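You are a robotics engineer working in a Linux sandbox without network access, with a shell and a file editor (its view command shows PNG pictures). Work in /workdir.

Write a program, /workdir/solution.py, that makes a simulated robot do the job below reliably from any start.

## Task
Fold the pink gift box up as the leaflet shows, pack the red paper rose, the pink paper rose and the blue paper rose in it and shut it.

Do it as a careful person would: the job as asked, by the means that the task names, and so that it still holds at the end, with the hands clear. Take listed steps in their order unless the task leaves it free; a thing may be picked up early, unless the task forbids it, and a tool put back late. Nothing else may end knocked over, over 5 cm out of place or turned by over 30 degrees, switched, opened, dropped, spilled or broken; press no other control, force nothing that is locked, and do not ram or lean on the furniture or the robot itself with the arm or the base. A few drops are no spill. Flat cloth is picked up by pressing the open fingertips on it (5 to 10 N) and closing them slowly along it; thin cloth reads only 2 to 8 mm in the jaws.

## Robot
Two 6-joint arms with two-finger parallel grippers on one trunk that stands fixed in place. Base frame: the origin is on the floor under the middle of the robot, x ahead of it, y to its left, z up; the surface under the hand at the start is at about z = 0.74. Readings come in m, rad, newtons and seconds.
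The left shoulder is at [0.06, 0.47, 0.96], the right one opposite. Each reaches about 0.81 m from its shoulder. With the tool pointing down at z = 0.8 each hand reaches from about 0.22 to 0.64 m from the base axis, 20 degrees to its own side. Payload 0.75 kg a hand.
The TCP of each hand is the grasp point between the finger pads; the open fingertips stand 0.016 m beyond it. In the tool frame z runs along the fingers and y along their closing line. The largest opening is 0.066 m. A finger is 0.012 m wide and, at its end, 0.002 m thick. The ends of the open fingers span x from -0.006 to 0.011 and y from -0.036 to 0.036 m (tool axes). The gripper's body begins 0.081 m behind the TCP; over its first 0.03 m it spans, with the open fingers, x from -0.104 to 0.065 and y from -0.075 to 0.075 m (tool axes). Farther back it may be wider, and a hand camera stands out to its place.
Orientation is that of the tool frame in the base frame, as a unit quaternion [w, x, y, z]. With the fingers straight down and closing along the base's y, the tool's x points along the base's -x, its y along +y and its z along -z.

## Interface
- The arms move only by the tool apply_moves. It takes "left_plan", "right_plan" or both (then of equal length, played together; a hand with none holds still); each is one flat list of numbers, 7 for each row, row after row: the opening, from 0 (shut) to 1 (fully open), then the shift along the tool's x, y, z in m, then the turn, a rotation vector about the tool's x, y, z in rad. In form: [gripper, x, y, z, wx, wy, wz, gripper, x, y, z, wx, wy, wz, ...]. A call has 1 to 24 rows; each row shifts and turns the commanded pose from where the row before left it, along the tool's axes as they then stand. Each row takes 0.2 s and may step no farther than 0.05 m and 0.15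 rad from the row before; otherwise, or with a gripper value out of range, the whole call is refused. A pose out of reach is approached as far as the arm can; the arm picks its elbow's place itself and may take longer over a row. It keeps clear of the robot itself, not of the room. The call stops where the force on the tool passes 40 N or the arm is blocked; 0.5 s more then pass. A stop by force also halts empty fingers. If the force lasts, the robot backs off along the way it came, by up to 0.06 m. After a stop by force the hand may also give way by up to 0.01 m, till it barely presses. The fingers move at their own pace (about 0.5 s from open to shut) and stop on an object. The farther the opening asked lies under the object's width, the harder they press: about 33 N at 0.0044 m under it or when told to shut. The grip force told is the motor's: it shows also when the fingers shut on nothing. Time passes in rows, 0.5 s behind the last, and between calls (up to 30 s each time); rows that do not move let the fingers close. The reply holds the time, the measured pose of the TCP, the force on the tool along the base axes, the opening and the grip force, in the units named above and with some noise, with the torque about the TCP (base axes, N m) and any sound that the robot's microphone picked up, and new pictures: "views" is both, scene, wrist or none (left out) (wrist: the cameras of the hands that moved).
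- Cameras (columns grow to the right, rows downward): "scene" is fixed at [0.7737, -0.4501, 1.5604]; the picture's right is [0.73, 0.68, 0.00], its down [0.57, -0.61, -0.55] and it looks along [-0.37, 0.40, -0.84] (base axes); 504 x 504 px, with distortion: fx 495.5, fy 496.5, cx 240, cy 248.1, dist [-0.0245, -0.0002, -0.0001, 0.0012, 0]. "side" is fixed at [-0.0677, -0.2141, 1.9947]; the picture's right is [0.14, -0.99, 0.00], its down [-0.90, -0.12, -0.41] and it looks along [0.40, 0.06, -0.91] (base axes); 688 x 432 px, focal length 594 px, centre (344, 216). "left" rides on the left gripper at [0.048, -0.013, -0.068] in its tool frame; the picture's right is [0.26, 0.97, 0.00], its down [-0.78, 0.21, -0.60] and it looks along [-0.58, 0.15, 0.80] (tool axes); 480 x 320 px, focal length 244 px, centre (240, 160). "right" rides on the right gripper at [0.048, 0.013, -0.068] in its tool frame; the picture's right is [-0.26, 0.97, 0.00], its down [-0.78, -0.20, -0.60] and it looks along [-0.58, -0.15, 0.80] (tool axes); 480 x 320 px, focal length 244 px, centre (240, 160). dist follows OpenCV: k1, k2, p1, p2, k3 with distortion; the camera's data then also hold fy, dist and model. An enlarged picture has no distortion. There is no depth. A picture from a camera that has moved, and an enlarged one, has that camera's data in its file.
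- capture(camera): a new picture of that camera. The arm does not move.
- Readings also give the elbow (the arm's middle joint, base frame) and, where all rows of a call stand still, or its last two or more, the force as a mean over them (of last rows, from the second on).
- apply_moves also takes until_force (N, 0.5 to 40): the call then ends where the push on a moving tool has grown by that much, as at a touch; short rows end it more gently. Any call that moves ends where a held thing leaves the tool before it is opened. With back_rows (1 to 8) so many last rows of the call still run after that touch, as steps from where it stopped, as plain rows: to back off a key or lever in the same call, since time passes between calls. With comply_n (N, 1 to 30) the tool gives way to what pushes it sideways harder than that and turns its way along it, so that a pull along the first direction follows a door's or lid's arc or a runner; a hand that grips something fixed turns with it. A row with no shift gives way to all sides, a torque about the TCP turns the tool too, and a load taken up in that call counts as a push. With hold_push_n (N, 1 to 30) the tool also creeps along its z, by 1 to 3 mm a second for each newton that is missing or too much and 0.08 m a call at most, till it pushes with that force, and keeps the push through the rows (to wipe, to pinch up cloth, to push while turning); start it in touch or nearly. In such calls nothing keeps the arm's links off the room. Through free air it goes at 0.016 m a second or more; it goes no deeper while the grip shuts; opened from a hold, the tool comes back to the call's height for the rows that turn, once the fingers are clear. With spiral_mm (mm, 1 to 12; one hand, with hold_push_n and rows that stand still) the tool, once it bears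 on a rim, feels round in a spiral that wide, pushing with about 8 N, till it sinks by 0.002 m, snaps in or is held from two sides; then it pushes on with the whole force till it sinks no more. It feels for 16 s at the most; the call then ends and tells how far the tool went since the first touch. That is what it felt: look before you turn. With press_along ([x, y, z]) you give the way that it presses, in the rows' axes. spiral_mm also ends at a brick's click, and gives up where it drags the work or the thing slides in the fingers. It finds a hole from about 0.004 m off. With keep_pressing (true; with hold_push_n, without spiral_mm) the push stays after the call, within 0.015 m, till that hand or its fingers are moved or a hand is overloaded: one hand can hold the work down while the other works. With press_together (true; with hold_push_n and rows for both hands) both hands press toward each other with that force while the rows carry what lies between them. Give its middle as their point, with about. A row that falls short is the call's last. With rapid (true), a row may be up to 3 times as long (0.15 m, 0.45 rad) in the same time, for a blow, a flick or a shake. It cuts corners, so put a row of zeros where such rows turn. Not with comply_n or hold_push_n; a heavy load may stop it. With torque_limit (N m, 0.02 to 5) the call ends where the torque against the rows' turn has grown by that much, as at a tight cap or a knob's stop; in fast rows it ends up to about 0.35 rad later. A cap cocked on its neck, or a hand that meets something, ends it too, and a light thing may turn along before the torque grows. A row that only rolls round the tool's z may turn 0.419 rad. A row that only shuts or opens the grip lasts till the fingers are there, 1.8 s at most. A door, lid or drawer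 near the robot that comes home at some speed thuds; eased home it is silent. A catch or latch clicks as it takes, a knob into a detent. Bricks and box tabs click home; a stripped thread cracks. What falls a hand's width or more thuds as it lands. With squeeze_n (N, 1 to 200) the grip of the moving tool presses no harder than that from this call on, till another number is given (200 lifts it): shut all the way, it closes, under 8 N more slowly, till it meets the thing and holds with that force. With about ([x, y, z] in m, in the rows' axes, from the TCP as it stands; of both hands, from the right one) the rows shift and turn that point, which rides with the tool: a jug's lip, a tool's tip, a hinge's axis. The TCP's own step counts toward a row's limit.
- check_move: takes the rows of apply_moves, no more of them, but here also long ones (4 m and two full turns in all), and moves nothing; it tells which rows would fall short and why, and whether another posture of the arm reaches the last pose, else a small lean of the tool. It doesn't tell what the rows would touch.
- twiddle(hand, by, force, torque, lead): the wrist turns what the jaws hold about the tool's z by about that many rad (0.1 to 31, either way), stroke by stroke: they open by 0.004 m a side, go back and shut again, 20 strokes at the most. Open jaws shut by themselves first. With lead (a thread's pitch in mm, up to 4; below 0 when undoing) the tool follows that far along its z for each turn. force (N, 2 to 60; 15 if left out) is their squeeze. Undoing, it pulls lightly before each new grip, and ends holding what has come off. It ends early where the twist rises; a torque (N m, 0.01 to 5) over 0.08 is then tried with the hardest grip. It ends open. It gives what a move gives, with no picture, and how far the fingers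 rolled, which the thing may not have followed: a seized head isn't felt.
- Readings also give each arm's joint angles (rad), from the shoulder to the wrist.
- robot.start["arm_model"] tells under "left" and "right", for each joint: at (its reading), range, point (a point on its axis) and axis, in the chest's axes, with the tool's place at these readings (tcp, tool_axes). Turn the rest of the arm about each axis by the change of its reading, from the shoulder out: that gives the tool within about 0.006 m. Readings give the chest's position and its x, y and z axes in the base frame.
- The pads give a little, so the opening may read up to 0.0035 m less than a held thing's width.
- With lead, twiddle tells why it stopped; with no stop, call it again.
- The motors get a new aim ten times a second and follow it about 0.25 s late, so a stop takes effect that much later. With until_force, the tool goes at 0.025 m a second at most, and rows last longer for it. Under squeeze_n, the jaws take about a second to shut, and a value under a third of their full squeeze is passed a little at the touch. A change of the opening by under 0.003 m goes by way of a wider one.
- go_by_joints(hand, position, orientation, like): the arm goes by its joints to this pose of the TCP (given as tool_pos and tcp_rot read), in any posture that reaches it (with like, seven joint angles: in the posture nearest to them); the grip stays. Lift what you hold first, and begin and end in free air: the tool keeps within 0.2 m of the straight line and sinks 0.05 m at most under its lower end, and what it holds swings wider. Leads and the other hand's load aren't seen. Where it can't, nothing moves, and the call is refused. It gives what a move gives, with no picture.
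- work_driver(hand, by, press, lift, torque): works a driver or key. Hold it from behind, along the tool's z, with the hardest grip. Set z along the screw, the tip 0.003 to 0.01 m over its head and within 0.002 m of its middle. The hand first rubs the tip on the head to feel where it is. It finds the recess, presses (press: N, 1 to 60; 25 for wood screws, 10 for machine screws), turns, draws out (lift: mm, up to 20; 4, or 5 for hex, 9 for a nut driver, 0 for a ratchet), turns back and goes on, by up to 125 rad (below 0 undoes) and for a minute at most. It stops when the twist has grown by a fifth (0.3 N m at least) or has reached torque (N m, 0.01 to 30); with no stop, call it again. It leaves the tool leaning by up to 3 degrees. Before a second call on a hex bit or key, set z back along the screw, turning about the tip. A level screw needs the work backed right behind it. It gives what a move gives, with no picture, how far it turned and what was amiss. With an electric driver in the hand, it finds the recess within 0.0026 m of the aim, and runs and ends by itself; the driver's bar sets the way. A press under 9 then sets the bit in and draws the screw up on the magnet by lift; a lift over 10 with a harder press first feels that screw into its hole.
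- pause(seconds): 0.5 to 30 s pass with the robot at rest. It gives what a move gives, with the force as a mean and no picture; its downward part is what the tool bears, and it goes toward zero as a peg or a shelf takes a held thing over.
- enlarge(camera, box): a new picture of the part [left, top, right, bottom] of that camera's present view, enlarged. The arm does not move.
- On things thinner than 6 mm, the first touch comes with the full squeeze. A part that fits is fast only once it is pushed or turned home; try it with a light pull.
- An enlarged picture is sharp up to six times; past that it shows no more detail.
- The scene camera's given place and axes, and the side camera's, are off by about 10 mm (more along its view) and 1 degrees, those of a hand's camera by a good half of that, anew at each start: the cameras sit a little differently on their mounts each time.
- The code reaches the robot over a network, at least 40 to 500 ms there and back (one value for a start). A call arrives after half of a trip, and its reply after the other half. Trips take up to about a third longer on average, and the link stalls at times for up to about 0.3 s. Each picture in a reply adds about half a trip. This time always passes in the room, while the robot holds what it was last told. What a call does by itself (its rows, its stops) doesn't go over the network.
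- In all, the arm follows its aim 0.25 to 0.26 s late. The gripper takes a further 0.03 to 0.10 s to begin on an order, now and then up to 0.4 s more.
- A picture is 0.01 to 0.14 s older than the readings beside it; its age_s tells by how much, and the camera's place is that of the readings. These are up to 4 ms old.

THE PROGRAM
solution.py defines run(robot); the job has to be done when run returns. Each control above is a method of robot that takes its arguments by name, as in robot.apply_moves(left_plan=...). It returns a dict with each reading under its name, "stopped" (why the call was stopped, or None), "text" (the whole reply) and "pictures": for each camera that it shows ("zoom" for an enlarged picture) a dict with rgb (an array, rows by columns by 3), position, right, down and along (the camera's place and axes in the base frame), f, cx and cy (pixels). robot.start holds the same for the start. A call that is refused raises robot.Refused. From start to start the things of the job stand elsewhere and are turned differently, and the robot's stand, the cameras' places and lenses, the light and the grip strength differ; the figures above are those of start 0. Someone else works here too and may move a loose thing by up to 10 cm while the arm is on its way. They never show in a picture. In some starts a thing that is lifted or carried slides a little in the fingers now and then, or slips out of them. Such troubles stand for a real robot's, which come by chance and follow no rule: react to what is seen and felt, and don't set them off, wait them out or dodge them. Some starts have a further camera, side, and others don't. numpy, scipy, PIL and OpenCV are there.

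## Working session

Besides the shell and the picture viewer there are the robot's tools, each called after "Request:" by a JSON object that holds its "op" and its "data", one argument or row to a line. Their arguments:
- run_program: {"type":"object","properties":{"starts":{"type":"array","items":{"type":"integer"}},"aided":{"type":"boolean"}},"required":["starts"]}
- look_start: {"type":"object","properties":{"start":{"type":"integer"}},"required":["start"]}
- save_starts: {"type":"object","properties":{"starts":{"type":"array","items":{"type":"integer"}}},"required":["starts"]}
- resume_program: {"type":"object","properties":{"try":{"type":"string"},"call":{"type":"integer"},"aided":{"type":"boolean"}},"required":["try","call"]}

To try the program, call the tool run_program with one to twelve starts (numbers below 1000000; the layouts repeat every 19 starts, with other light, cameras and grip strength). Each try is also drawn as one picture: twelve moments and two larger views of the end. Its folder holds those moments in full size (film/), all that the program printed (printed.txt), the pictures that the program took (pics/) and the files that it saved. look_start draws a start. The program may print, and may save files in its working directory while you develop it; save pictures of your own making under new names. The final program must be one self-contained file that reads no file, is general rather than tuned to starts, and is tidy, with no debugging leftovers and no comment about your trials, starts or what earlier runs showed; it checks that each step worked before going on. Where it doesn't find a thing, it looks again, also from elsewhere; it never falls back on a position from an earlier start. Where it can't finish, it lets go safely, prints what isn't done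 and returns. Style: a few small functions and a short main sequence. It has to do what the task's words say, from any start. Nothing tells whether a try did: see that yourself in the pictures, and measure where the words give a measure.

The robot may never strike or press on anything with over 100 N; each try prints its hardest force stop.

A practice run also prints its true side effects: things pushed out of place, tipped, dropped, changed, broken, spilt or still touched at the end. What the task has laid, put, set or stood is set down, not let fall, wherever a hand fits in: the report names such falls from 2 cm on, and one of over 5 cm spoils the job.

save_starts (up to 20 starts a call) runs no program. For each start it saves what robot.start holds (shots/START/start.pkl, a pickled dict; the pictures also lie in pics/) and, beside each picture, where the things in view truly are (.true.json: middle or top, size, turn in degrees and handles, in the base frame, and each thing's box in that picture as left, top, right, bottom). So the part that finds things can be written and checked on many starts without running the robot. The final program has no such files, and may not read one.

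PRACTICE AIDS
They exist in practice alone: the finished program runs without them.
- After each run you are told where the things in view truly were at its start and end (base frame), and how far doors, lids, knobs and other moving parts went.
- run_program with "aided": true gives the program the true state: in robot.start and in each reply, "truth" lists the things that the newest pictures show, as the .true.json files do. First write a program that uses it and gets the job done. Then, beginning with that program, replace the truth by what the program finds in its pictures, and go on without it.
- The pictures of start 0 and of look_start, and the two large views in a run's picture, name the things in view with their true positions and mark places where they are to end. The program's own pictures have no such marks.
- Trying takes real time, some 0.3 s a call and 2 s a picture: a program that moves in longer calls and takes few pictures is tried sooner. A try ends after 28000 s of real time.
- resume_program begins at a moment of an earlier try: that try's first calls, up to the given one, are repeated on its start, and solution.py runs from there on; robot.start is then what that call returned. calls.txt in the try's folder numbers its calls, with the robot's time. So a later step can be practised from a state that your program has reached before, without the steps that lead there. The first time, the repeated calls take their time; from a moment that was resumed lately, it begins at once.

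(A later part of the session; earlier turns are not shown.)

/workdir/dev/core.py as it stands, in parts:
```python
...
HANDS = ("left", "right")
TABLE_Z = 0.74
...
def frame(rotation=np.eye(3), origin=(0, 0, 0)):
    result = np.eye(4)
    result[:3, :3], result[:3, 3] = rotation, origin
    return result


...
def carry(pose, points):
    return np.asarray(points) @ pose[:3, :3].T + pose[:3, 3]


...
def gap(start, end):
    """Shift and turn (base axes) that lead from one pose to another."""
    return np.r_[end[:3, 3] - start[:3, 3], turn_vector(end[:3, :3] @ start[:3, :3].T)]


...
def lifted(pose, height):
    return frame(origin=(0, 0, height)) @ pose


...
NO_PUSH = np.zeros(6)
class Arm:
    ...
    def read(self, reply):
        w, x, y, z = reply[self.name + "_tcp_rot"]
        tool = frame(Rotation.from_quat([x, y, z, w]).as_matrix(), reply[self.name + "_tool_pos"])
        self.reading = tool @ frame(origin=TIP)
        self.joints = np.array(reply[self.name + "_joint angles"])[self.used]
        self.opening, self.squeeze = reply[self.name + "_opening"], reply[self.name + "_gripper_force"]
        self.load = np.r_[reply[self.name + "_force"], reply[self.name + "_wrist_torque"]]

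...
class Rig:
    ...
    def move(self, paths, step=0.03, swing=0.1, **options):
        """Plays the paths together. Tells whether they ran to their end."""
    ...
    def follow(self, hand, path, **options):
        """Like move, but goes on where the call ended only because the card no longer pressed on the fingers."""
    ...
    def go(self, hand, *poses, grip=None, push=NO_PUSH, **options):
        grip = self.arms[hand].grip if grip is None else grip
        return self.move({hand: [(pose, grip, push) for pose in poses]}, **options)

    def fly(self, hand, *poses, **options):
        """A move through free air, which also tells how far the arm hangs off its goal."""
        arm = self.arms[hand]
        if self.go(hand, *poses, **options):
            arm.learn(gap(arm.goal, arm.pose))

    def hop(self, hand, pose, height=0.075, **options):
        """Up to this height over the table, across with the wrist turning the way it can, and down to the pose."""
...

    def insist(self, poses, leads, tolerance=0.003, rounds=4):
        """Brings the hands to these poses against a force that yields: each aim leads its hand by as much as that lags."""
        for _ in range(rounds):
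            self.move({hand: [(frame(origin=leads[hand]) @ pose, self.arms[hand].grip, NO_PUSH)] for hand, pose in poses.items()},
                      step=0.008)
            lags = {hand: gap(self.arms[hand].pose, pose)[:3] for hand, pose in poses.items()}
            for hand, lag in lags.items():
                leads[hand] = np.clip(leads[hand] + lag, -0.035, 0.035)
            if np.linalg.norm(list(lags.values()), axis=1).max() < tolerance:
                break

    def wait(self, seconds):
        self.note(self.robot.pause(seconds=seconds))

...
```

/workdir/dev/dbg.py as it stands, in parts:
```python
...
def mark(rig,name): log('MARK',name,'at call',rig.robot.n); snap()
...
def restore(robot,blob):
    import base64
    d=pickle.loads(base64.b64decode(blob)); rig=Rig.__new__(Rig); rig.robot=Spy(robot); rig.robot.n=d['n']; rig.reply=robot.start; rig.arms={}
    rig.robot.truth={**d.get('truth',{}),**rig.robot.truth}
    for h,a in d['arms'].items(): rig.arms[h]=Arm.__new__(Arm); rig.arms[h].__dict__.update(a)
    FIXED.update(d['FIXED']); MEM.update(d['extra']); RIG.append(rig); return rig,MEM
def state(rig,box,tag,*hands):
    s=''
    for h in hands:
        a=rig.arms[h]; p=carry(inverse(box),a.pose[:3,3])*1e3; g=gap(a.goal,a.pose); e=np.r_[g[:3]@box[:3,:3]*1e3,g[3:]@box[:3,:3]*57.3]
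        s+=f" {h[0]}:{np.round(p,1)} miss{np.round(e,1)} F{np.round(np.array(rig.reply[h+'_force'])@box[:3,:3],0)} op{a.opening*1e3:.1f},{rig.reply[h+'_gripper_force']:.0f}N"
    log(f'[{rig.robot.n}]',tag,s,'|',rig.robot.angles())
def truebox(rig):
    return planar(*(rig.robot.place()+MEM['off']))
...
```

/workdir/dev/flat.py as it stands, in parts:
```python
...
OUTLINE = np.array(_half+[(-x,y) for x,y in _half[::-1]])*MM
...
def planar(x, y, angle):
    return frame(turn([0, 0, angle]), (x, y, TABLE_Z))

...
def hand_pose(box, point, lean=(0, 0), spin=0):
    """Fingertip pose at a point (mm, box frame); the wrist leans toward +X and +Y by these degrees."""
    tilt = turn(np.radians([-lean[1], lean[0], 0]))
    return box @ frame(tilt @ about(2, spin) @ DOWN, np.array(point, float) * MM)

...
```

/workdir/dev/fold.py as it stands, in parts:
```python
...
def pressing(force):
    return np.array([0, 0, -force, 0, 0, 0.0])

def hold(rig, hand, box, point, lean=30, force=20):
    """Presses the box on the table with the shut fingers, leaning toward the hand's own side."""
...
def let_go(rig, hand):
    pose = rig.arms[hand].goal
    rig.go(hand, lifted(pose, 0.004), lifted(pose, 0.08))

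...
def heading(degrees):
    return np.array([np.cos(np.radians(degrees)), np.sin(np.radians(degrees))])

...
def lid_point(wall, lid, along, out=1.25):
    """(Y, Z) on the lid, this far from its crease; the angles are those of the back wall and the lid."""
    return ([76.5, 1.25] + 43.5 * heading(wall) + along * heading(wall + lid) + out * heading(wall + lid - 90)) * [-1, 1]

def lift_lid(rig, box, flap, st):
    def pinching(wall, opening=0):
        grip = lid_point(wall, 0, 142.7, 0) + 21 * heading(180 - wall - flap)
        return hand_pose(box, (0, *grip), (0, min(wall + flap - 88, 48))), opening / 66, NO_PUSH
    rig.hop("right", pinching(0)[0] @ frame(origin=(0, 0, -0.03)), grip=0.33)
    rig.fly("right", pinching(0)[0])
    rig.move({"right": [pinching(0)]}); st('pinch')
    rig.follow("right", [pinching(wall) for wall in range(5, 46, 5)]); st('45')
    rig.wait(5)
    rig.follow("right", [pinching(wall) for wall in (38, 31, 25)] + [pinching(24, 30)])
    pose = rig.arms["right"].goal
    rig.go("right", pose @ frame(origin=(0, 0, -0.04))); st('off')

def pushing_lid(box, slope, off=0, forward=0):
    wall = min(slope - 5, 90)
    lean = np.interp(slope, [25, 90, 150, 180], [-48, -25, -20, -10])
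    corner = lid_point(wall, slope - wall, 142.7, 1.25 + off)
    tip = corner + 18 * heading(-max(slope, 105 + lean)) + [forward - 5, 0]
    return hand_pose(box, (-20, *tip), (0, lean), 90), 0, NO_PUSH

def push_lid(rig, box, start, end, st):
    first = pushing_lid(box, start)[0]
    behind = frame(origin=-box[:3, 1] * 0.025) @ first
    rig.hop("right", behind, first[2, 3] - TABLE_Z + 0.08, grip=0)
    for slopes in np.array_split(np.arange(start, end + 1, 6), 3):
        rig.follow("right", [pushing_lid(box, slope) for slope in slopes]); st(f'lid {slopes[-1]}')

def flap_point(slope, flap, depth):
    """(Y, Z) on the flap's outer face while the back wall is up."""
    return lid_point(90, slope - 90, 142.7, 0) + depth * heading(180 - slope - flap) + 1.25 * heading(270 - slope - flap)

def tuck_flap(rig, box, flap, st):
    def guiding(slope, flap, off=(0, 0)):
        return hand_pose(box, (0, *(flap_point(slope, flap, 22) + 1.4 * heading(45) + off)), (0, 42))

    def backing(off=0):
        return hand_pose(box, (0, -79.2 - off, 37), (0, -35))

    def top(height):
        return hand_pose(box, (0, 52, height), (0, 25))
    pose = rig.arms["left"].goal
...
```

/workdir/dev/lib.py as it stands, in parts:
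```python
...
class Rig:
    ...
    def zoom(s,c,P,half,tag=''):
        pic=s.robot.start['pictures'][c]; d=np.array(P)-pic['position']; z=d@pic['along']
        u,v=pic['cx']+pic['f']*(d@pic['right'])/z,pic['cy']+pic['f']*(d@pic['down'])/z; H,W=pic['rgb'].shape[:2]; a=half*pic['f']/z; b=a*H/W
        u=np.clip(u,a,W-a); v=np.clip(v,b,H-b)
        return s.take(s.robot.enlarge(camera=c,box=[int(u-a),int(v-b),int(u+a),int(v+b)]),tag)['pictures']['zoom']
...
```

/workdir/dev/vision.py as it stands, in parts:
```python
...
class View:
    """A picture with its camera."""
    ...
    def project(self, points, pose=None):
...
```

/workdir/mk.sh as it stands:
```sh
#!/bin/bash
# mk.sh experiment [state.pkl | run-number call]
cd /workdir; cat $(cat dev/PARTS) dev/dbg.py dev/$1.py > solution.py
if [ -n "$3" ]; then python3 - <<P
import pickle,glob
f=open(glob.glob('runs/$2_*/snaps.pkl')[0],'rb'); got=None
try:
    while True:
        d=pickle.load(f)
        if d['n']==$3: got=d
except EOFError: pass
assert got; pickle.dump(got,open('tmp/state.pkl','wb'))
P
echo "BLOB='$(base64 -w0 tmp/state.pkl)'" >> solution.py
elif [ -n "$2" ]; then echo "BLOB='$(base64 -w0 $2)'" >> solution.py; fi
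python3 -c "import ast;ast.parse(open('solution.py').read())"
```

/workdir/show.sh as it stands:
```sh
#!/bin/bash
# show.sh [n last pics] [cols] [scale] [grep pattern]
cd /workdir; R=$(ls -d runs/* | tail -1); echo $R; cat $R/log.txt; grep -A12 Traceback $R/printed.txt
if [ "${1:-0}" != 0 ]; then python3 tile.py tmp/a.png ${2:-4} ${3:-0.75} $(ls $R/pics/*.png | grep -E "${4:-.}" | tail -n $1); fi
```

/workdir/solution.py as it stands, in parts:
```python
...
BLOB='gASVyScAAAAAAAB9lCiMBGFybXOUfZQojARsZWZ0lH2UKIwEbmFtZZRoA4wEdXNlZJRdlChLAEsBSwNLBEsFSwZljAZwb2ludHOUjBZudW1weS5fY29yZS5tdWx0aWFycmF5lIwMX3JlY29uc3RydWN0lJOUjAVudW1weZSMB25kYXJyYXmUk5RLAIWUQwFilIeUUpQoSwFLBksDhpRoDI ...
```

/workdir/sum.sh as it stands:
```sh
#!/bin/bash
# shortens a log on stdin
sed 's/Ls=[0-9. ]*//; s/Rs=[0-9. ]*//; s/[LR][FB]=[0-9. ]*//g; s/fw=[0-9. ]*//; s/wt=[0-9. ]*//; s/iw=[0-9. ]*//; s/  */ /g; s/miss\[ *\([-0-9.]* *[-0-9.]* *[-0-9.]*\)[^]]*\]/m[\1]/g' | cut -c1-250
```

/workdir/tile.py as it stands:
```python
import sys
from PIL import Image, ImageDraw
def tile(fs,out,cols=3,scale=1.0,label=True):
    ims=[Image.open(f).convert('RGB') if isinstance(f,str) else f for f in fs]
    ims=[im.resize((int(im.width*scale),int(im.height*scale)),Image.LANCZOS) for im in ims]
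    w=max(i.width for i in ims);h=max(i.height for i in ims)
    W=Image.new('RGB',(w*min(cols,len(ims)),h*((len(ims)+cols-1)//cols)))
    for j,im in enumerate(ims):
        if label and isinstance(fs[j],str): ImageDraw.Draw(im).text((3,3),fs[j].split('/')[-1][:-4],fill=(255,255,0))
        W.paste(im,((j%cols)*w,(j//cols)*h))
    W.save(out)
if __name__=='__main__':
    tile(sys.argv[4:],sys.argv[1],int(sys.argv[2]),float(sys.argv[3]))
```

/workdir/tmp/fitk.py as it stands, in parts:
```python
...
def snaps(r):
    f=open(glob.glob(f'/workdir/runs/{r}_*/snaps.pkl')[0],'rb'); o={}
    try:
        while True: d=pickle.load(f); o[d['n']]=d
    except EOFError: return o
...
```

View /workdir/tmp/a.png

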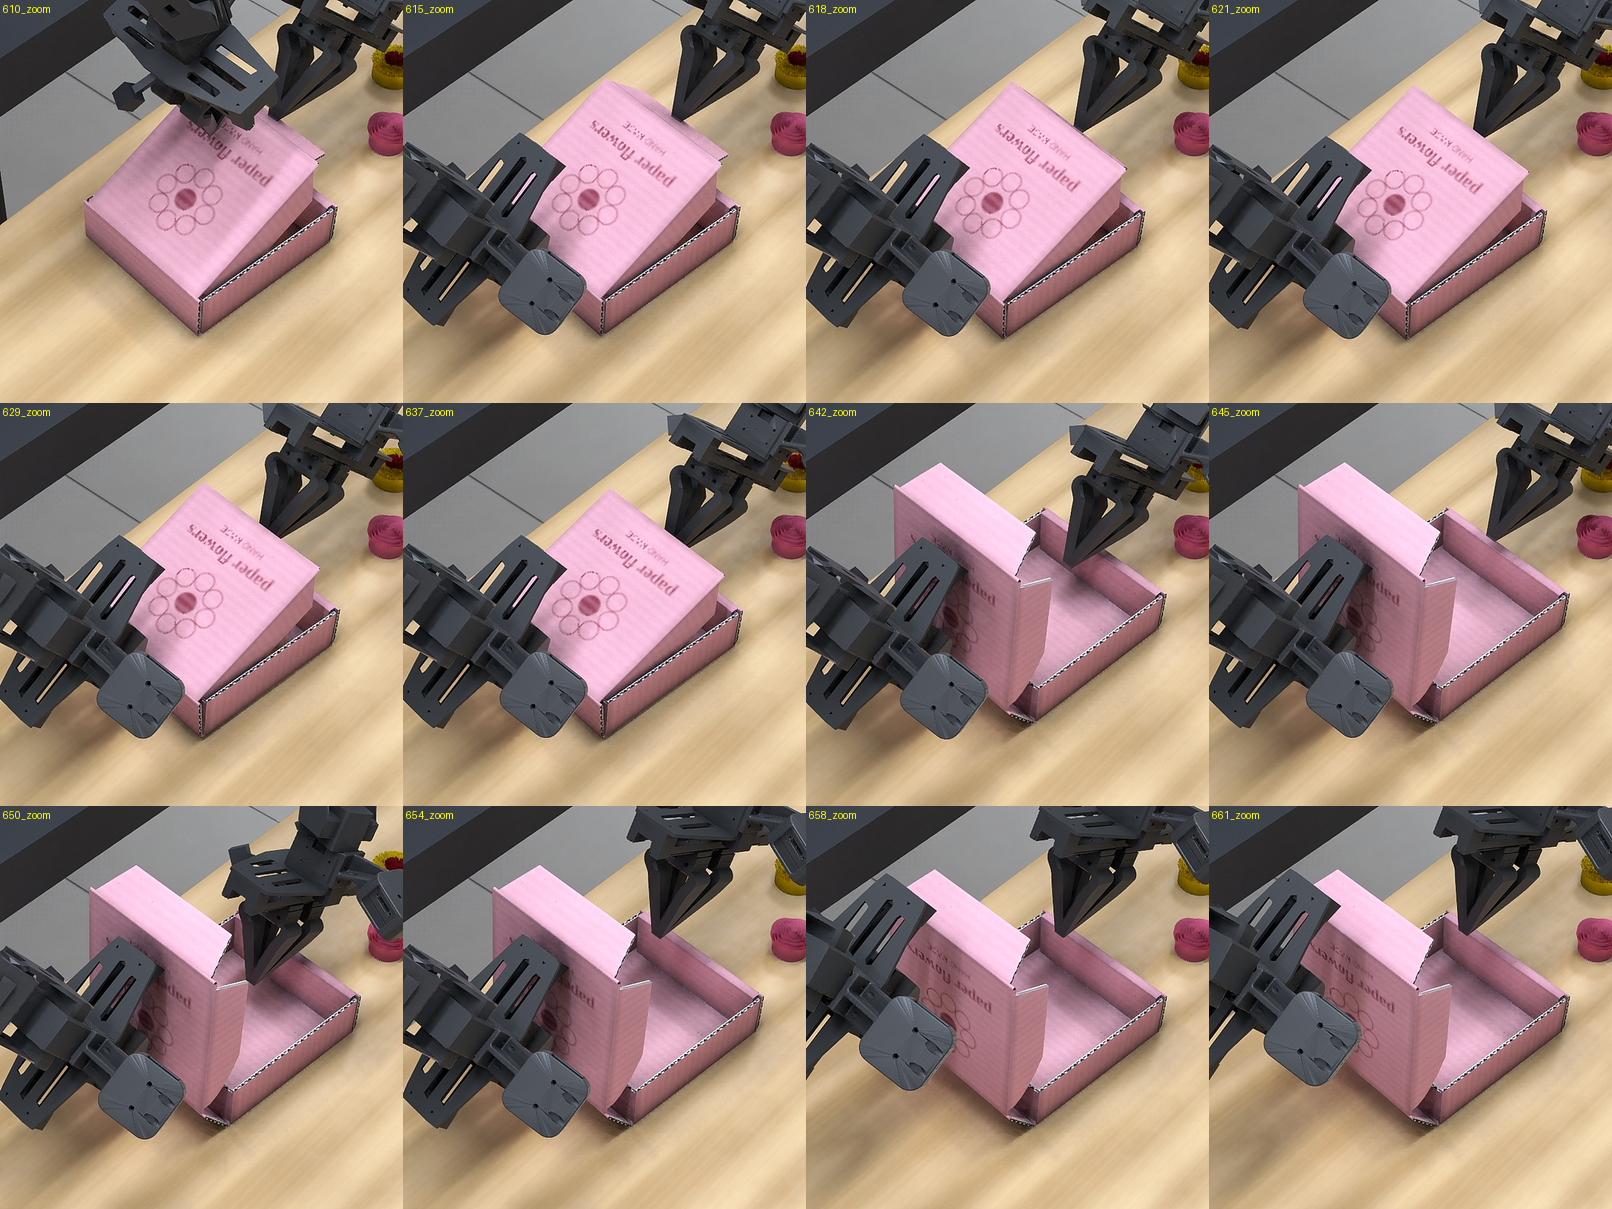

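```bash
cd /workdir
python3 - <<'E'
import pickle,numpy as np
np.set_printoptions(precision=1,suppress=True,linewidth=200)
def load(r):
    f=open(f'runs/{r}/snaps.pkl','rb'); o={}
    try:
        while True: d=pickle.load(f); o[d['n']]=d
    except EOFError: return o
S=load('061_start1')
for n in list(range(491,498))+list(range(503,510)): 
    a=S[n]['arms']['right']; print(n,a['load'][:3],a['reading'][:3,3]*1e3,a['aim'][:3,3]*1e3,a['goal'][:3,3]*1e3,a['trim'][:3]*1e3,a['heading'],round(a['opening']*1e3),a['squeeze'])
E
```

```text
491 [-0.5 -0.1  2.1] [ 311.  -270.9  862.7] [ 319.2 -259.5  876.3] [ 314.8 -264.   872.7] [8. 8. 8.] [-1.   1.   1.  -0.5 -1.  -1. ] 66 0.1
492 [-2.6 -2.5  0.9] [ 359.  -266.9  802.7] [ 373.3 -247.1  820.5] [ 366.5 -254.4  815. ] [8. 8. 8.] [-1.  1. -1. -1. -1. -1.] 66 0.1
493 [0.9 1.1 2.3] [ 358.1 -267.6  781.2] [ 368.8 -249.1  794.9] [ 366.5 -254.4  791.8] [8. 8. 8.] [-0.8  1.   1.  -0.1 -1.  -1. ] 66 0.1
494 [-4.8 -4.4 25.7] [ 357.6 -269.1  744.7] [ 367.6 -248.5  752.1] [ 366.5 -254.4  748.8] [8. 8. 8.] [-0.5  1.   1.   1.  -1.  -1. ] 65 0.0
495 [-1.1 -1.3  7.3] [ 358.6 -268.7  744.6] [ 358.6 -268.7  744.6] [ 362.  -268.7  743.7] [0. 0. 0.] [0. 0. 0. 0. 0. 0.] 65 0.0
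496 [-6.8 -9.1 29.4] [ 362.9 -259.4  742.9] [ 354.4 -257.9  729.3] [ 366.7 -252.1  741.9] [0. 0. 0.] [ 1.  1. -1.  1. -1. -1.] 60 0.1
497 [-6.4 -8.3 26.3] [ 365.8 -248.7  757.3] [ 358.5 -242.6  742.6] [ 367.9 -239.   754.4] [0. 0. 0.] [ 1.  1. -1. -1.  1.  1.] 40 0.0
503 [4.  3.3 0. ] [ 319.4 -252.5  865.8] [ 319.3 -251.5  868.6] [ 322.3 -251.2  865. ] [ 0.6  0.1 -0. ] [ 1.  -1.   1.   1.  -0.8 -0.8] 66 0.0
504 [ 4.6  3.3 -0.9] [ 319.4 -252.6  865.8] [ 319.3 -251.5  868.6] [ 322.3 -251.2  865. ] [ 0.6  0.1 -0. ] [ 1.  -1.   1.   1.  -0.8 -0.8] 66 0.1
505 [-2.9 -2.7  1.3] [ 368.9 -241.   811.8] [ 373.4 -239.2  812.3] [ 372.2 -240.5  810.9] [2.9 1.2 4. ] [-1.  1. -1.  1. -1. -1.] 66 0.0
506 [ 1.3 -0.1  2.5] [ 373.3 -238.8  793.1] [ 371.6 -240.7  790.8] [ 376.6 -238.6  792.4] [0.7 0.5 3.5] [-1.  1.  1.  1. -1. -1.] 66 0.0
507 [1.  1.1 2.2] [ 372.5 -238.2  750.9] [ 368.4 -241.1  747.4] [ 376.1 -238.4  750.1] [-1.  -0.5  2.3] [-0.6  1.   1.   1.  -1.  -1. ] 66 0.1
508 [ 2.  -0.7 18.6] [ 370.2 -240.7  742.6] [ 357.3 -250.2  728.3] [ 374.5 -239.4  741.8] [-1.  -0.5  2.3] [ 0.8  1.   1.  -1.  -1.  -1. ] 66 0.2
509 [ 0.5  0.4 18.3] [ 370.1 -239.8  742.5] [ 357.7 -247.5  728.4] [ 374.7 -237.1  741.9] [-1.  -0.5  2.3] [ 1.   1.   0.4 -1.  -0.4 -0.4] 62 1.2
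```

```bash
cd /workdir && python3 - <<'E'
s=open('dev/fold.py').read()
s=s[:s.index('def lift_lid')]+'''def lift_lid(rig, box, flap, st):
    def pinching(wall, opening=0):
        grip = lid_point(wall, 0, 142.7 + min(wall, 20) / 10, 0) + 21 * heading(180 - wall - flap)
        return hand_pose(box, (0, *grip), (0, min(wall + flap - 88, 24))), opening / 66, NO_PUSH
    rig.hop("right", pinching(0)[0] @ frame(origin=(0, 0, -0.03)), grip=0.33)
    rig.fly("right", pinching(0)[0])
    rig.move({"right": [pinching(0)]}); st('pinch')
    rig.follow("right", [pinching(wall) for wall in range(5, 66, 5)]); st('65')
    rig.wait(4)
    rig.follow("right", [pinching(wall) for wall in (56, 48, 40)] + [pinching(37, 30)])
    pose = rig.arms["right"].goal
    rig.go("right", pose @ frame(origin=(0, 0, -0.04))); st('off')

def pushing_lid(box, wall, lid, overlap, off=0):
    """The shut fingers push from behind; their tips reach this far down from the lid's far end."""
    slope = wall + lid
    lean = np.interp(slope, [25, 90], [-48, -35])
    tip = lid_point(wall, lid, 142.7, 2.5 + off) + overlap * heading(-max(slope, 111 + lean))
    return hand_pose(box, (0, *tip), (0, lean)), 0, NO_PUSH

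def push_lid(rig, box, wall, lid, end, st):
    """Pushes the back wall upright and the lid to the angle end. The fingers slide up the lid, so that the wall yields first."""
    first = pushing_lid(box, wall, lid, 32)[0]
    rig.hop("right", frame(origin=-box[:3, 1] * 0.025) @ first, first[2, 3] - TABLE_Z + 0.09, grip=0)
    bent = 1.3 * lid + 8
    shares = np.linspace(0, 1, int((90 - wall) / 7) + 2)
    path = [pushing_lid(box, wall + (90 - wall) * s, lid + (bent - lid) * min(1, 3 * s), 32 - 14 * s) for s in shares]
    path += [pushing_lid(box, 90, angle, 18) for angle in np.linspace(bent, max(end, bent), 8)[1:]]
    for part in np.array_split(np.arange(len(path)), 4):
        rig.follow("right", [path[i] for i in part]); st(f'push')

def flap_point(slope, flap, depth):
    """(Y, Z) on the flap's outer face while the back wall is up."""
    return lid_point(90, slope - 90, 142.7, 0) + depth * heading(180 - slope - flap) + 1.25 * heading(270 - slope - flap)

def tuck_flap(rig, box, flap, st):
    def cradling(slope, flap, opening, off=(0, 0)):
        middle = flap_point(slope, flap, 20) + (opening / 2 + 0.7) * heading(138) + off
        return hand_pose(box, (0, *middle), (0, 42)), opening / 66, NO_PUSH

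    def backing(off=0):
        return hand_pose(box, (0, -79.2 - off, 37), (0, -35)), 0, NO_PUSH

    def shutting(slope, lean, off=0):
        middle = lid_point(90, slope - 90, 130, 1.25 + off) + 12.7 * heading(-lean)
        return hand_pose(box, (0, *middle), (0, lean)), 24 / 66, NO_PUSH
    pose = rig.arms["left"].goal
    rig.go("left", lifted(pose, 0.004), frame(origin=box[:3, 1] * 0.05) @ lifted(pose, 0.02))
    rig.fly("left", cradling(150, flap, 31, (60, 20))[0], cradling(150, flap, 31, (10, 22))[0], grip=31 / 66)
    rig.move({"left": [cradling(150, flap, 31), cradling(155, flap, 31)]}, step=0.01); st('left has it')
    rig.go("right", lifted(rig.arms["right"].goal, 0.02), lifted(backing(15)[0], 0.06))
    rig.fly("right", backing(12)[0])
    leads = {hand: np.zeros(3) for hand in HANDS}
    for stage in ((155, flap, 31), (156, 85, 31), (158, 108, 31), (160, 108, 24), (165, 108, 24), (170, 106, 24)):
        rig.insist({"left": cradling(*stage), "right": backing()}, leads); st(f'tuck {stage} {np.round(leads["left"]*1e3)} {np.round(leads["right"]*1e3)}')
    rig.move({"left": [shutting(170, 42), shutting(171, 25), shutting(173, 8)], "right": [backing()] * 3}, step=0.008); st('let go')
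    rig.move({"left": [shutting(181, 0), (*shutting(181, 0)[:2], pressing(4))]}, step=0.006); st('shut')
    rig.wait(5)
    rig.move({"left": [shutting(180, 0, 2), shutting(180, 0, 50)]}); st('left off')
    rig.move({"right": [backing(5), backing(30)]}, step=0.01)
    rig.go("right", lifted(backing(30)[0], 0.08)); st('right off')
'''
open('dev/fold.py','w').write(s)
s=open('dev/core.py').read()
a=s.index('    def insist'); b=s.index('    def wait')
s=s[:a]+'''    def insist(self, goals, leads):
        """Brings the hands to their goals against a force that yields: each aim leads its hand by as much as that lags."""
        for _ in range(4):
            self.move({hand: [(frame(origin=leads[hand]) @ pose, *rest)] for hand, (pose, *rest) in goals.items()}, step=0.008)
            lags = {hand: gap(self.arms[hand].pose, goal[0])[:3] for hand, goal in goals.items()}
            if np.linalg.norm(list(lags.values()), axis=1).max() < 0.003:
                break
            for hand, lag in lags.items():
                leads[hand] = np.clip(leads[hand] + lag, -0.02, 0.02)

'''+s[b:]
open('dev/core.py','w').write(s)
E
cat > dev/e27.py <<'E'
def run(robot):
    rig,ex=restore(robot,BLOB); T=rig.robot.truth
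    state(rig,truebox(rig),'start','left','right')
    box=truebox(rig); flap=T['lid flap']['now']
    def st(t):
        zoom(rig,'scene',carry(box,[0,-.01,.07]),0.16); rig.wait(.5); state(rig,box,t,'left','right')
    def sr(t): state(rig,box,t,'right')
    hold(rig,'left',box,(0,-30),30); rig.wait(.5); state(rig,box,'held','left'); box=truebox(rig); mark(rig,'held')
    lift_lid(rig,box,flap,sr); mark(rig,'lifted')
    push_lid(rig,box,T['back wall']['now'],T['lid']['now'],0,sr); rig.wait(5)
    rig.move({'right':[pushing_lid(box,s,6,18) for s in (80,70,60,48)]+[pushing_lid(box,45,3,18,20)]}); sr('back')
    let_go(rig,'left'); mark(rig,'wall up')
    box=truebox(rig); flap=T['lid flap']['now']
    def at(h): return hand_pose(box,(45,73,h),(0,38),90)
    rig.hop('left',at(70),.09); rig.fly('left',at(53)); rig.move({'left':[(at(47),0,NO_PUSH),(at(47),0,pressing(24)-np.r_[box[:3,1]*3,0,0,0])]}); state(rig,box,'top','left'); box=truebox(rig); mark(rig,'top held')
    push_lid(rig,box,T['back wall']['now'],T['lid']['now'],60,sr)
    st('150'); mark(rig,'150')
    box=truebox(rig); tuck_flap(rig,box,flap,st)
    rig.wait(20); st('later')
E
./mk.sh e27 061 517 && python3 dry.py 1
```

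```text
dry ok
```

Request:
{"op": "resume_program", "data": {
  "try": "061_start1",
  "call": 517,
  "aided": true
}}

```text
start 1: the program ran to its end; ended at 1036 s after 83 calls; force stops 1, the hardest at 52 N; side effects: none; picture: runs/062_start1/film.png
truly, at the start (base frame, m): pink gift box middle [0.354, -0.061, 0.741], turned 171.0 degrees; paper rose middle [0.533, 0.154, 0.753], turned -14.0 degrees; pink gift box inside top [0.354, -0.063, 0.743], turned 171.0 degrees; paper rose middle [0.345, 0.172, 0.754], turned 61.0 degrees; paper rose middle [0.631, 0.075, 0.754], turned 99.0 degrees; glue applicator middle [0.52, 0.275, 0.804], turned -90.0 degrees; fringed pompom middle [0.39, 0.3, 0.751], turned 90.0 degrees; pink gift box inner wall middle [0.378, 0.084, 0.741], turned to 0.0 degrees (shut 90.0, open 0.0); pink gift box wall top middle [0.374, 0.06, 0.741], turned to 0.0 degrees (shut 90.0, open 0.0); pink gift box back wall middle [0.338, -0.158, 0.741], turned to -0.0 degrees (shut 90.0, open 0.0); pink gift box right back ear middle [0.247, -0.143, 0.741], turned to 0.0 degrees (shut 90.0, open 0.0); pink gift box front wall middle [0.37, 0.036, 0.741], turned to -0.0 degrees (shut 90.0, open 0.0); pink gift box right front ear middle [0.278, 0.052, 0.741], turned to -0.0 degrees (shut 90.0, open 0.0); pink gift box right side middle [0.262, -0.047, 0.741], turned to -0.0 degrees (shut 90.0, open 0.0); pink gift box left back ear middle [0.43, -0.173, 0.741], turned to 0.0 degrees (shut 90.0, open 0.0); pink gift box lid middle [0.324, -0.25, 0.741], turned to 0.0 degrees (shut 90.0, open 0.0)
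truly, at the end (base frame, m): pink gift box middle [0.389, 0.02, 0.741], turned 174.0 degrees; paper rose middle [0.533, 0.154, 0.753], turned -14.0 degrees; pink gift box inside top [0.389, 0.019, 0.743], turned 174.0 degrees; paper rose middle [0.441, 0.219, 0.754], turned 61.0 degrees; paper rose middle [0.631, 0.075, 0.754], turned 99.0 degrees; pink gift box wall top middle [0.396, 0.094, 0.785], turned to 88.9 degrees (shut 90.0, open 0.0); pink gift box lid flap middle [0.395, 0.085, 0.765], turned to 85.8 degrees (shut 90.0, open 0.0); pink gift box inner wall middle [0.396, 0.09, 0.763], turned to 90.2 degrees (shut 90.0, open 0.0); pink gift box front wall middle [0.396, 0.097, 0.763], turned to 89.3 degrees (shut 90.0, open 0.0); pink gift box lid middle [0.388, 0.013, 0.783], turned to 93.7 degrees (shut 90.0, open 0.0); pink gift box back wall middle [0.381, -0.057, 0.763], turned to 87.1 degrees (shut 90.0, open 0.0); pink gift box left back ear middle [0.429, -0.057, 0.763], turned to 89.3 degrees (shut 90.0, open 0.0); pink gift box left lid wing middle [0.455, 0.009, 0.767], turned to 90.1 degrees (shut 90.0, open 0.0); pink gift box right back ear middle [0.335, -0.048, 0.762], turned to 89.4 degrees (shut 90.0, open 0.0); pink gift box left side middle [0.46, 0.013, 0.763], turned to 89.3 degrees (shut 90.0, open 0.0); pink gift box right lid wing middle [0.322, 0.023, 0.767], turned to 90.5 degrees (shut 90.0, open 0.0)
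truly, parts that move: pink gift box inner wall turns from 90 (shut) to 0 (open) degrees: 0 at the start, 0 to 90.2 on the way, 90.2 at the end; pink gift box wall top turns from 90 (shut) to 0 (open) degrees: 0 at the start, 0 to 89.3 on the way, 88.9 at the end; pink gift box back wall turns from 90 (shut) to 0 (open) degrees: -0 at the start, -0.8 to 90.6 on the way, 87.1 at the end; pink gift box right back ear turns from 90 (shut) to 0 (open) degrees: 0 at the start, 0 to 90 on the way, 89.4 at the end; pink gift box front wall turns from 90 (shut) to 0 (open) degrees: -0 at the start, -0 to 90.6 on the way, 89.3 at the end; pink gift box right front ear turns from 90 (shut) to 0 (open) degrees: -0 at the start, -0 to -0 on the way, -0 at the end; pink gift box right side turns from 90 (shut) to 0 (open) degrees: -0 at the start, -0 to 91.4 on the way, 91.3 at the end; pink gift box left back ear turns from 90 (shut) to 0 (open) degrees: 0 at the start, 0 to 90.1 on the way, 89.3 at the end
```

```bash
cd /workdir && ./show.sh 12 6 0.55 zoom | ./sum.sh
```

```text
runs/062_start1
[517] start l:[-124.3 277.6 234.4] m[0. 0. 0.] F[-0. -0. 0.] op39.3,0N r:[ -51.7 -273.1 122.5] m[0.5 0.6 -0.2] F[-1. -3. 0.] op65.5,0N | Lw=90.4 Rw=90.8 fl=60.1 box=[0.393, 0.016, 0.742],175.0,0
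[522] held l:[ 0.7 -30.4 5.1] m[0.7 -0.4 2.1] F[-1. 1. 16.] op0.0,24N | Rw=90.8 fl=60.1 box=[0.393, 0.016, 0.741],175.0,0
MARK held at call 522
[526] pinch r:[ 0.8 -272.8 19.2] m[0.8 0.3 -0.3] F[ 1. -1. 4.] op2.1,33N | Lw=90.4 fl=61.3 box=[0.393, 0.016, 0.741],175.0,0
[527] 65 r:[ -1.5 -145.7 187.9] m[-1.5 -1.7 -1.1] F[-6. -9. 1.] op2.1,33N | bw=55.3 lid=12.6 Lw=90.4 fl=47.2 box=[0.392, 0.015, 0.741],174.0,0
[530] off r:[ -1.7 -219.6 171.5] m[-1.7 -1.7 -3.4] F[ 1. 0. -4.] op30.1,0N | bw=20.8 lid=-0.8 Lw=90.4 fl=60.2 box=[0.392, 0.015, 0.741],174.0,0
MARK lifted at call 530
[533] push r:[ 0.9 -178.2 124.1] m[0.9 0.7 -1.2] F[-1. -0. -3.] op0.1,26N | bw=49.0 lid=6.9 Lw=90.3 fl=60.0 box=[0.392, 0.015, 0.741],174.0,0
[534] push r:[ -0.5 -85.2 162.1] m[-0.5 -1. -5.6] F[-4. -4. -1.] op0.1,25N | bw=80.7 lid=9.9 Lw=90.3 Rw=90.8 fl=60.0 box=[0.392, 0.015, 0.741],174.0,0
[535] push r:[ -0.1 -64.8 163.7] m[-0.1 -0.9 -5.1] F[-5. -6. 1.] op0.1,26N | bw=88.0 lid=9.7 Lw=90.3 fl=60.0 box=[0.392, 0.015, 0.741],174.0,0
[536] push r:[ -0. -64.6 163.9] m[-0. -0.7 -4.9] F[-4. -6. 0.] op0.1,25N | bw=88.0 lid=9.7 Lw=90.3 fl=60.0 box=[0.392, 0.015, 0.741],174.0,0
[538] back r:[ -0.6 -212.5 106.5] m[-0.6 0.1 0.2] F[1. 1. 2.] op0.1,26N | bw=42.7 Lw=90.3 fl=59.9 box=[0.392, 0.015, 0.741],174.0,0
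MARK wall up at call 539
[543] top l:[45.7 71. 48.4] m[0.7 -2. 1.4] F[-3. 4. 17.] op0.0,25N | bw=41.5 Lw=90.3 Rw=90.8 fl=59.9 box=[0.389, 0.017, 0.741],174.0,0
MARK top held at call 543
[545] push r:[ -0.7 -139.3 146.5] m[-0.7 0.5 -1.8] F[-4. -3. 1.] op0.1,25N | bw=65.7 lid=3.4 Lw=90.3 Rw=90.8 fl=59.9 box=[0.389, 0.017, 0.741],174.0,0
[546] push r:[ 0.5 -63.9 163.3] m[0.5 -1.7 -5.3] F[-4. -5. 0.] op0.1,26N | bw=90.0 lid=6.8 Lw=90.3 Rw=90.7 fl=59.9 box=[0.389, 0.017, 0.741],174.0,0
[547] push r:[ 4. -5.9 140.3] m[4. -3.5 -4.8] F[-4. -7. 1.] op0.1,25N | bw=90.6 lid=35.9 Lw=90.3 Rw=90.7 fl=59.9 box=[0.389, 0.017, 0.741],174.0,0
[548] push r:[ 4.1 27.7 103.4] m[4.1 -2.5 -5.9] F[-4. -7. 2.] op0.1,26N | bw=90.6 lid=59.9 Lw=90.3 Rw=90.7 fl=59.9 box=[0.389, 0.017, 0.741],174.0,0
[550] 150 l:[45.7 71.7 48.4] m[0.8 -2.3 1.4] F[-1. 5. 17.] op0.0,24N r:[ 4.6 29. 103.8] m[4.6 -1.2 -5.4] F[-3. -7. 2.] op0.1,27N | bw=90.6 lid=60.1 Lw=90.3 Rw=90.7 fl=59.9 box=[0.389, 0.017, 0.741],174.0,0
MARK 150 at call 550
[555] left has it l:[ 2.3 59.9 107.2] m[2.3 2. 1.7] F[2. 0. 2.] op31.0,0N r:[ 4.5 30.8 104.4] m[4.5 0.5 -4.9] F[-3. -3. 0.] op0.1,26N | bw=90.6 lid=64.0 Lw=90.3 Rw=90.7 fl=60.2 box=[0.389, 0.019, 0.741],174.0,0
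[561] tuck (155, 59.9, 31) [-2. -2. -1.] [2. 1. 2.] l:[ 1. 59.5 104.8] m[3.2 3.9 0.] F[ 3. -2. 2.] op31.0,0N r:[ -0.7 -79.8 35.7] m[-3. -1.5 -3.4] F[-4. -4. 1.] op0.1,26N | bw=90.3 lid=64.9 Lw=90.3 Rw=90.7 fl=60.6 box=[0.388, 0.018, 0.741],174.0,0
[565] tuck (156, 85, 31) [-4. -5. -1.] [2. 2. 3.] l:[ 1.8 53.8 96.5] m[5.4 6.4 1.2] F[-3. 4. 2.] op31.2,1N r:[ 0.9 -80. 36.3] m[-0.9 -2.8 -4.2] F[-1. -2. -0.] op0.1,26N | bw=88.8 lid=67.7 Lw=90.3 Rw=90.7 fl=80.2 box=[0.389, 0.016, 0.742],174.0,0
[571] tuck (158, 108, 31) [-12. -10. -0.] [-5. 6. 5.] l:[-0.7 46.2 89.5] m[10.1 11.1 0.8] F[ 6. 2. -3.] op31.3,1N r:[ 0.6 -80.2 36.6] m[6. -6.8 -5.3] F[ 3. 1. -3.] op0.1,26N | bw=86.7 lid=71.1 Lw=90.3 Rw=90.7 fl=107.0 box=[0.387, 0.018, 0.742],175.0,
[576] tuck (160, 108, 24) [-5. -7. 0.] [-1. 6. 6.] l:[-1.4 48.8 83.1] m[3.2 5.8 0.5] F[-4. 3. 1.] op24.3,2N r:[ -0.5 -78.3 38.7] m[1.2 -4.7 -4.1] F[-3. -6. 1.] op0.1,26N | bw=85.8 lid=72.7 Lw=90.3 Rw=90.7 fl=114.0 box=[0.387, 0.02, 0.742],175.0,1
[580] tuck (165, 108, 24) [-6. -6. -3.] [-2. 6. 4.] l:[ 0.7 52.7 69.8] m[5.7 6.7 2.3] F[1. 2. 3.] op24.3,2N r:[ 2.2 -78.5 38.1] m[4.9 -4.7 -3.] F[ 1. -0. 3.] op0.1,26N | bw=86.9 lid=77.9 Lw=90.3 Rw=90.7 fl=109.8 box=[0.389, 0.019, 0.741],175.0,0
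[583] tuck (170, 106, 24) [-6. -6. -3.] [-2. 6. 4.] l:[ 0.8 54.9 56.5] m[5.8 7.3 1.2] F[-1. 2. 3.] op24.3,2N r:[ 2.1 -78.8 37.7] m[4.9 -5. -3.4] F[ 1. -1. 3.] op0.1,25N | bw=86.5 lid=84.4 Lw=90.3 Rw=90.7 fl=107.1 box=[0.389, 0.019, 0.741],175.0,0
[586] let go l:[ 1.4 66.8 62. ] m[1.4 1.8 1.9] F[-4. 3. 3.] op23.8,0N r:[ -0.4 -79.9 34.7] m[-0.4 -0.7 -2.3] F[0. 0. 2.] op0.1,26N | bw=86.3 lid=85.9 Lw=90.2 Rw=90.6 fl=90.2 box=[0.389, 0.02, 0.741],174.0,0
[589] shut l:[ 1.4 69.8 43.8] m[1.4 3.6 0.1] F[-4. 4. 3.] op23.8,0N r:[ -0.4 -80.4 34.1] m[-0.4 -1.2 -2.9] F[1. 1. 2.] op0.1,26N | bw=87.1 lid=93.7 Lw=90.1 Rw=90.5 fl=85.8 box=[0.389, 0.02, 0.741],174.0,0
[593] left off l:[ 0.4 70. 94.2] m[0.4 3.8 -1.8] F[ 1. -1. -2.] op23.7,0N r:[ -0.9 -81.3 32.6] m[-0.9 -2.1 -4.4] F[-0. 0. 1.] op0.1,26N | bw=87.1 lid=93.7 Lw=90.1 Rw=90.5 fl=85.8 box=[0.389, 0.02, 0.741],174.0,0
[597] right off l:[ 0.4 69.4 95.8] m[0.4 3.2 -0.2] F[ 1. -1. -3.] op23.7,0N r:[ -1.7 -112.6 112. ] m[-1.7 -3.4 -5.] F[ 0. 1. -4.] op0.1,26N | bw=87.1 lid=93.7 Lw=90.1 Rw=90.5 fl=85.8 box=[0.389, 0.02, 0.741],174.0,0
[600] later l:[ 1.4 67.7 100.9] m[1.4 1.5 4.9] F[ 1. -1. -2.] op23.7,0N r:[ 0.2 -111.1 117.5] m[0.2 -1.9 0.5] F[ 1. 1. -1.] op0.1,26N | bw=87.1 lid=93.7 Lw=90.1 Rw=90.5 fl=85.8 box=[0.389, 0.02, 0.741],174.0,0
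```

View /workdir/tmp/a.png

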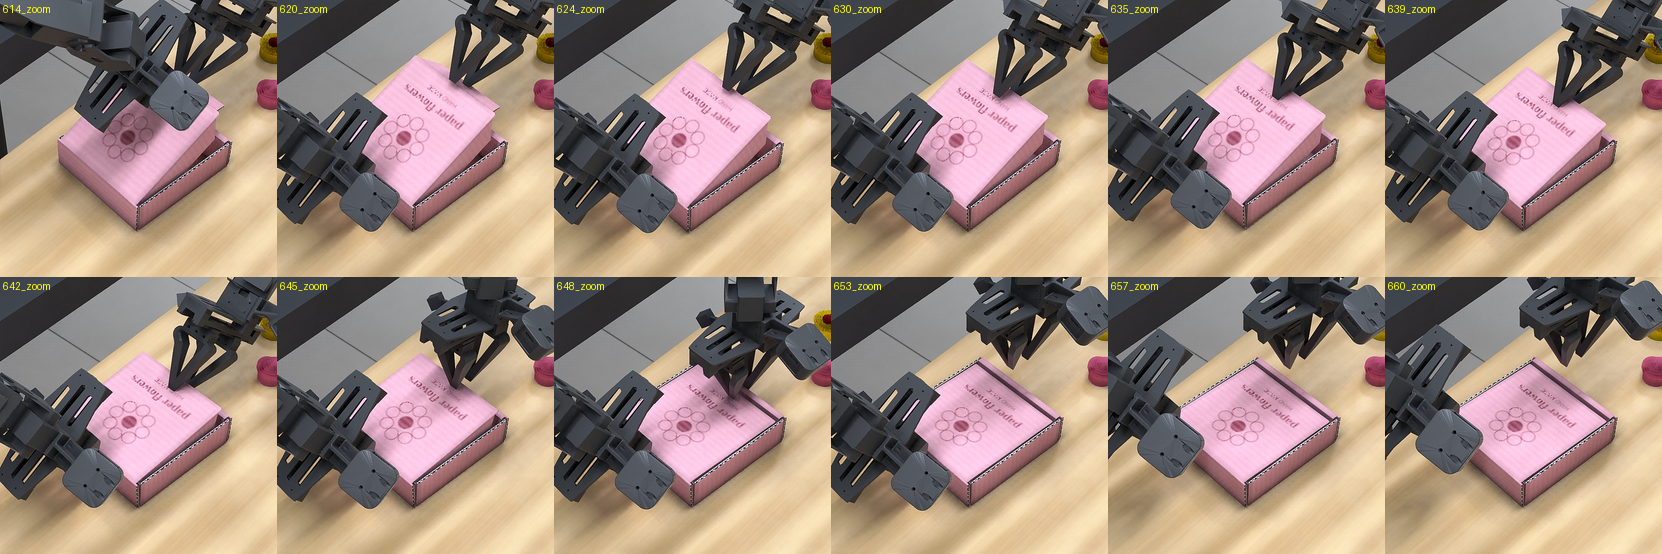

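```bash
cd /workdir
cp dev/fold.py dev/fold_062.py; cat > tmp/map.py <<'E'
import pickle,json,glob,numpy as np,cv2,sys
exec(open('dev/core.py').read()); exec(open('dev/vision.py').read()); exec(open('dev/flat.py').read())
tiles=[]
for s in map(int,sys.argv[1:]):
    st=pickle.load(open(f'shots/{s}/start.pkl','rb'))
    T={}
    for f in glob.glob(f'shots/{s}/pics/*.true.json'):
        for t in json.load(open(f))['things']: T[(t['name'],tuple(t['centre']))]=t
    cam='side' if 'side' in st['pictures'] else 'scene'
    v=View(st['pictures'][cam]); r=0.0022
    xs=np.arange(.78,.1,-r); ys=np.arange(.48,-.52,-r)
    P=np.stack(np.broadcast_arrays(xs[:,None],ys[None],.74),-1)
    im=cv2.remap(v.picture['rgb'],v.project(P).astype(np.float32),None,cv2.INTER_LINEAR).copy()
    px=lambda x,y:(int((.48-y)/r),int((.78-x)/r))
    for (n,c),t in T.items():
        if n in('paper rose','glue applicator','fringed pompom'): cv2.circle(im,px(*c[:2]),10,{'p':(255,255,255),'g':(0,255,0),'f':(0,0,0)}[n[0]],1)
    for pl,col in (((.35,-.05,0),(0,0,255)),):
        cv2.polylines(im,[np.array([px(*p[:2]) for p in carry(planar(*pl),np.c_[OUTLINE,OUTLINE[:,0]*0])])],True,col,1)
    cv2.putText(im,f'{s} {cam}',(4,16),0,.55,(255,0,0),2); tiles.append(im)
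while len(tiles)%4: tiles.append(tiles[0]*0)
cv2.imwrite('tmp/a.png',np.vstack([np.hstack(tiles[i:i+4]) for i in range(0,len(tiles),4)])[...,::-1])
E
python3 tmp/map.py $(seq 0 18); python3 - <<'E'
import json,glob,numpy as np
for s in range(19):
    T={}
    for f in glob.glob(f'/workdir/shots/{s}/pics/*.true.json'):
        for t in json.load(open(f))['things']: T[(t['name'],tuple(t['centre'][:2]))]=t
    g=[c for n,c in T if n.startswith('glue')]; R=[c for n,c in T if n=='paper rose']
    print(s,g,[(c,int(np.hypot(*(np.array(c)-g[0]))*1e3) if g else 0) for c in R],set(n for n,c in T if not n.startswith(('pink','glue','paper','fring'))))
E
```

```text
Traceback (most recent call last):
  File "/workdir/tmp/map.py", line 8, in <module>
    for t in json.load(open(f))['things']: T[(t['name'],tuple(t['centre']))]=t
                                                              ~^^^^^^^^^^
KeyError: 'centre'
Traceback (most recent call last):
  File "<stdin>", line 5, in <module>
KeyError: 'centre'
```

View /workdir/tmp/a.png

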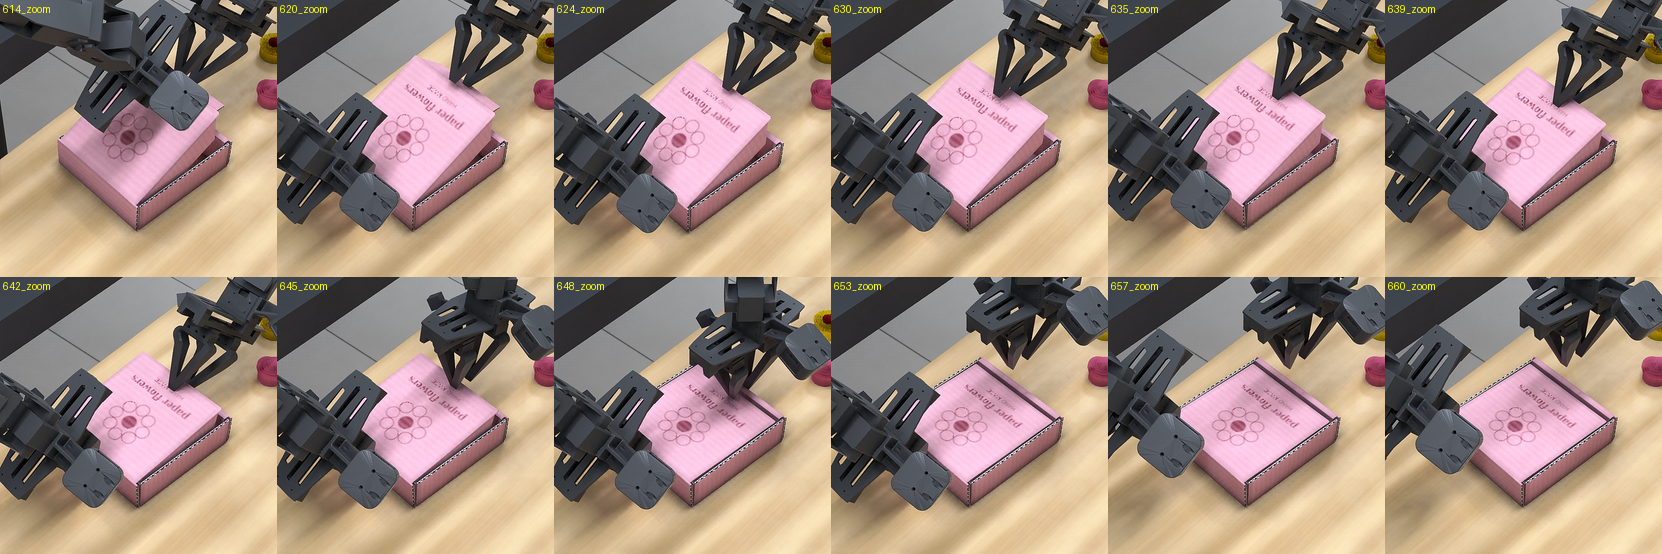

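```bash
cd /workdir && sed -i "s/\['things'\]: T\[(t\['name'\],tuple(t\['centre'\]))\]=t/['things']:\n            if 'centre' in t: T[(t['name'],tuple(t['centre']))]=t/" tmp/map.py && python3 tmp/map.py $(seq 0 18) && python3 - <<'E'
import json,glob,numpy as np
for s in range(19):
    T={}
    for f in glob.glob(f'/workdir/shots/{s}/pics/*.true.json'):
        for t in json.load(open(f))['things']:
            if 'centre' in t: T[(t['name'],tuple(t['centre'][:2]))]=t
    g=[c for n,c in T if n.startswith('glue')]; R=[c for n,c in T if n=='paper rose']
    print(s,g,[(c,int(np.hypot(*(np.array(c)-g[0]))*1e3) if g else 0) for c in R])
E
```

```text
0 [(0.47, 0.225)] [((0.442, 0.074), 153), ((0.301, 0.122), 197), ((0.585, 0.011), 242)]
1 [(0.52, 0.275)] [((0.533, 0.154), 121), ((0.345, 0.172), 203), ((0.631, 0.075), 228)]
2 [(0.52, 0.275)] [((0.306, 0.073), 294), ((0.374, 0.205), 161), ((0.558, 0.195), 88)]
3 [(0.47, 0.325)] [((0.567, 0.172), 181), ((0.292, 0.107), 281), ((0.609, 0.079), 282)]
4 [(0.42, 0.175)] [((0.321, 0.098), 125), ((0.493, 0.058), 137), ((0.535, -0.016), 222)]
5 [(0.42, 0.375)] [((0.459, 0.146), 232), ((0.299, 0.269), 160), ((0.455, 0.272), 108)]
6 [(0.42, 0.275)] [((0.269, 0.103), 228), ((0.362, 0.202), 93), ((0.511, 0.16), 146)]
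7 [(0.42, 0.325)] [((0.272, 0.147), 231), ((0.414, 0.213), 112), ((0.35, 0.26), 95)]
8 [(0.42, 0.325)] [((0.531, 0.149), 208), ((0.406, 0.214), 111), ((0.299, 0.179), 189)]
9 [(0.47, 0.325)] [((0.536, 0.14), 196), ((0.458, 0.225), 100), ((0.322, 0.282), 154)]
10 [(0.47, 0.225)] [((0.362, 0.158), 127), ((0.389, -0.002), 241), ((0.534, 0.107), 134)]
11 [(0.42, 0.275)] [((0.375, 0.119), 162), ((0.487, 0.218), 87), ((0.465, 0.129), 152)]
12 [(0.47, 0.225)] [((0.285, 0.037), 263), ((0.462, 0.145), 80), ((0.328, 0.176), 150)]
13 [(0.42, 0.275)] [((0.291, 0.074), 238), ((0.36, 0.1), 185), ((0.426, 0.196), 79)]
14 [(0.47, 0.325)] [((0.495, 0.063), 263), ((0.539, 0.191), 150), ((0.333, 0.211), 178)]
15 [(0.47, 0.275)] [((0.531, -0.081), 361), ((0.415, 0.125), 159), ((0.499, 0.091), 186)]
16 [(0.42, 0.275)] [((0.493, -0.02), 303), ((0.478, 0.06), 222), ((0.341, 0.174), 128)]
17 [(0.47, 0.175)] [((0.431, -0.021), 199), ((0.515, -0.011), 191), ((0.403, 0.092), 106)]
18 [(0.52, 0.325)] [((0.405, 0.205), 166), ((0.655, 0.131), 236), ((0.551, 0.211), 118)]
```

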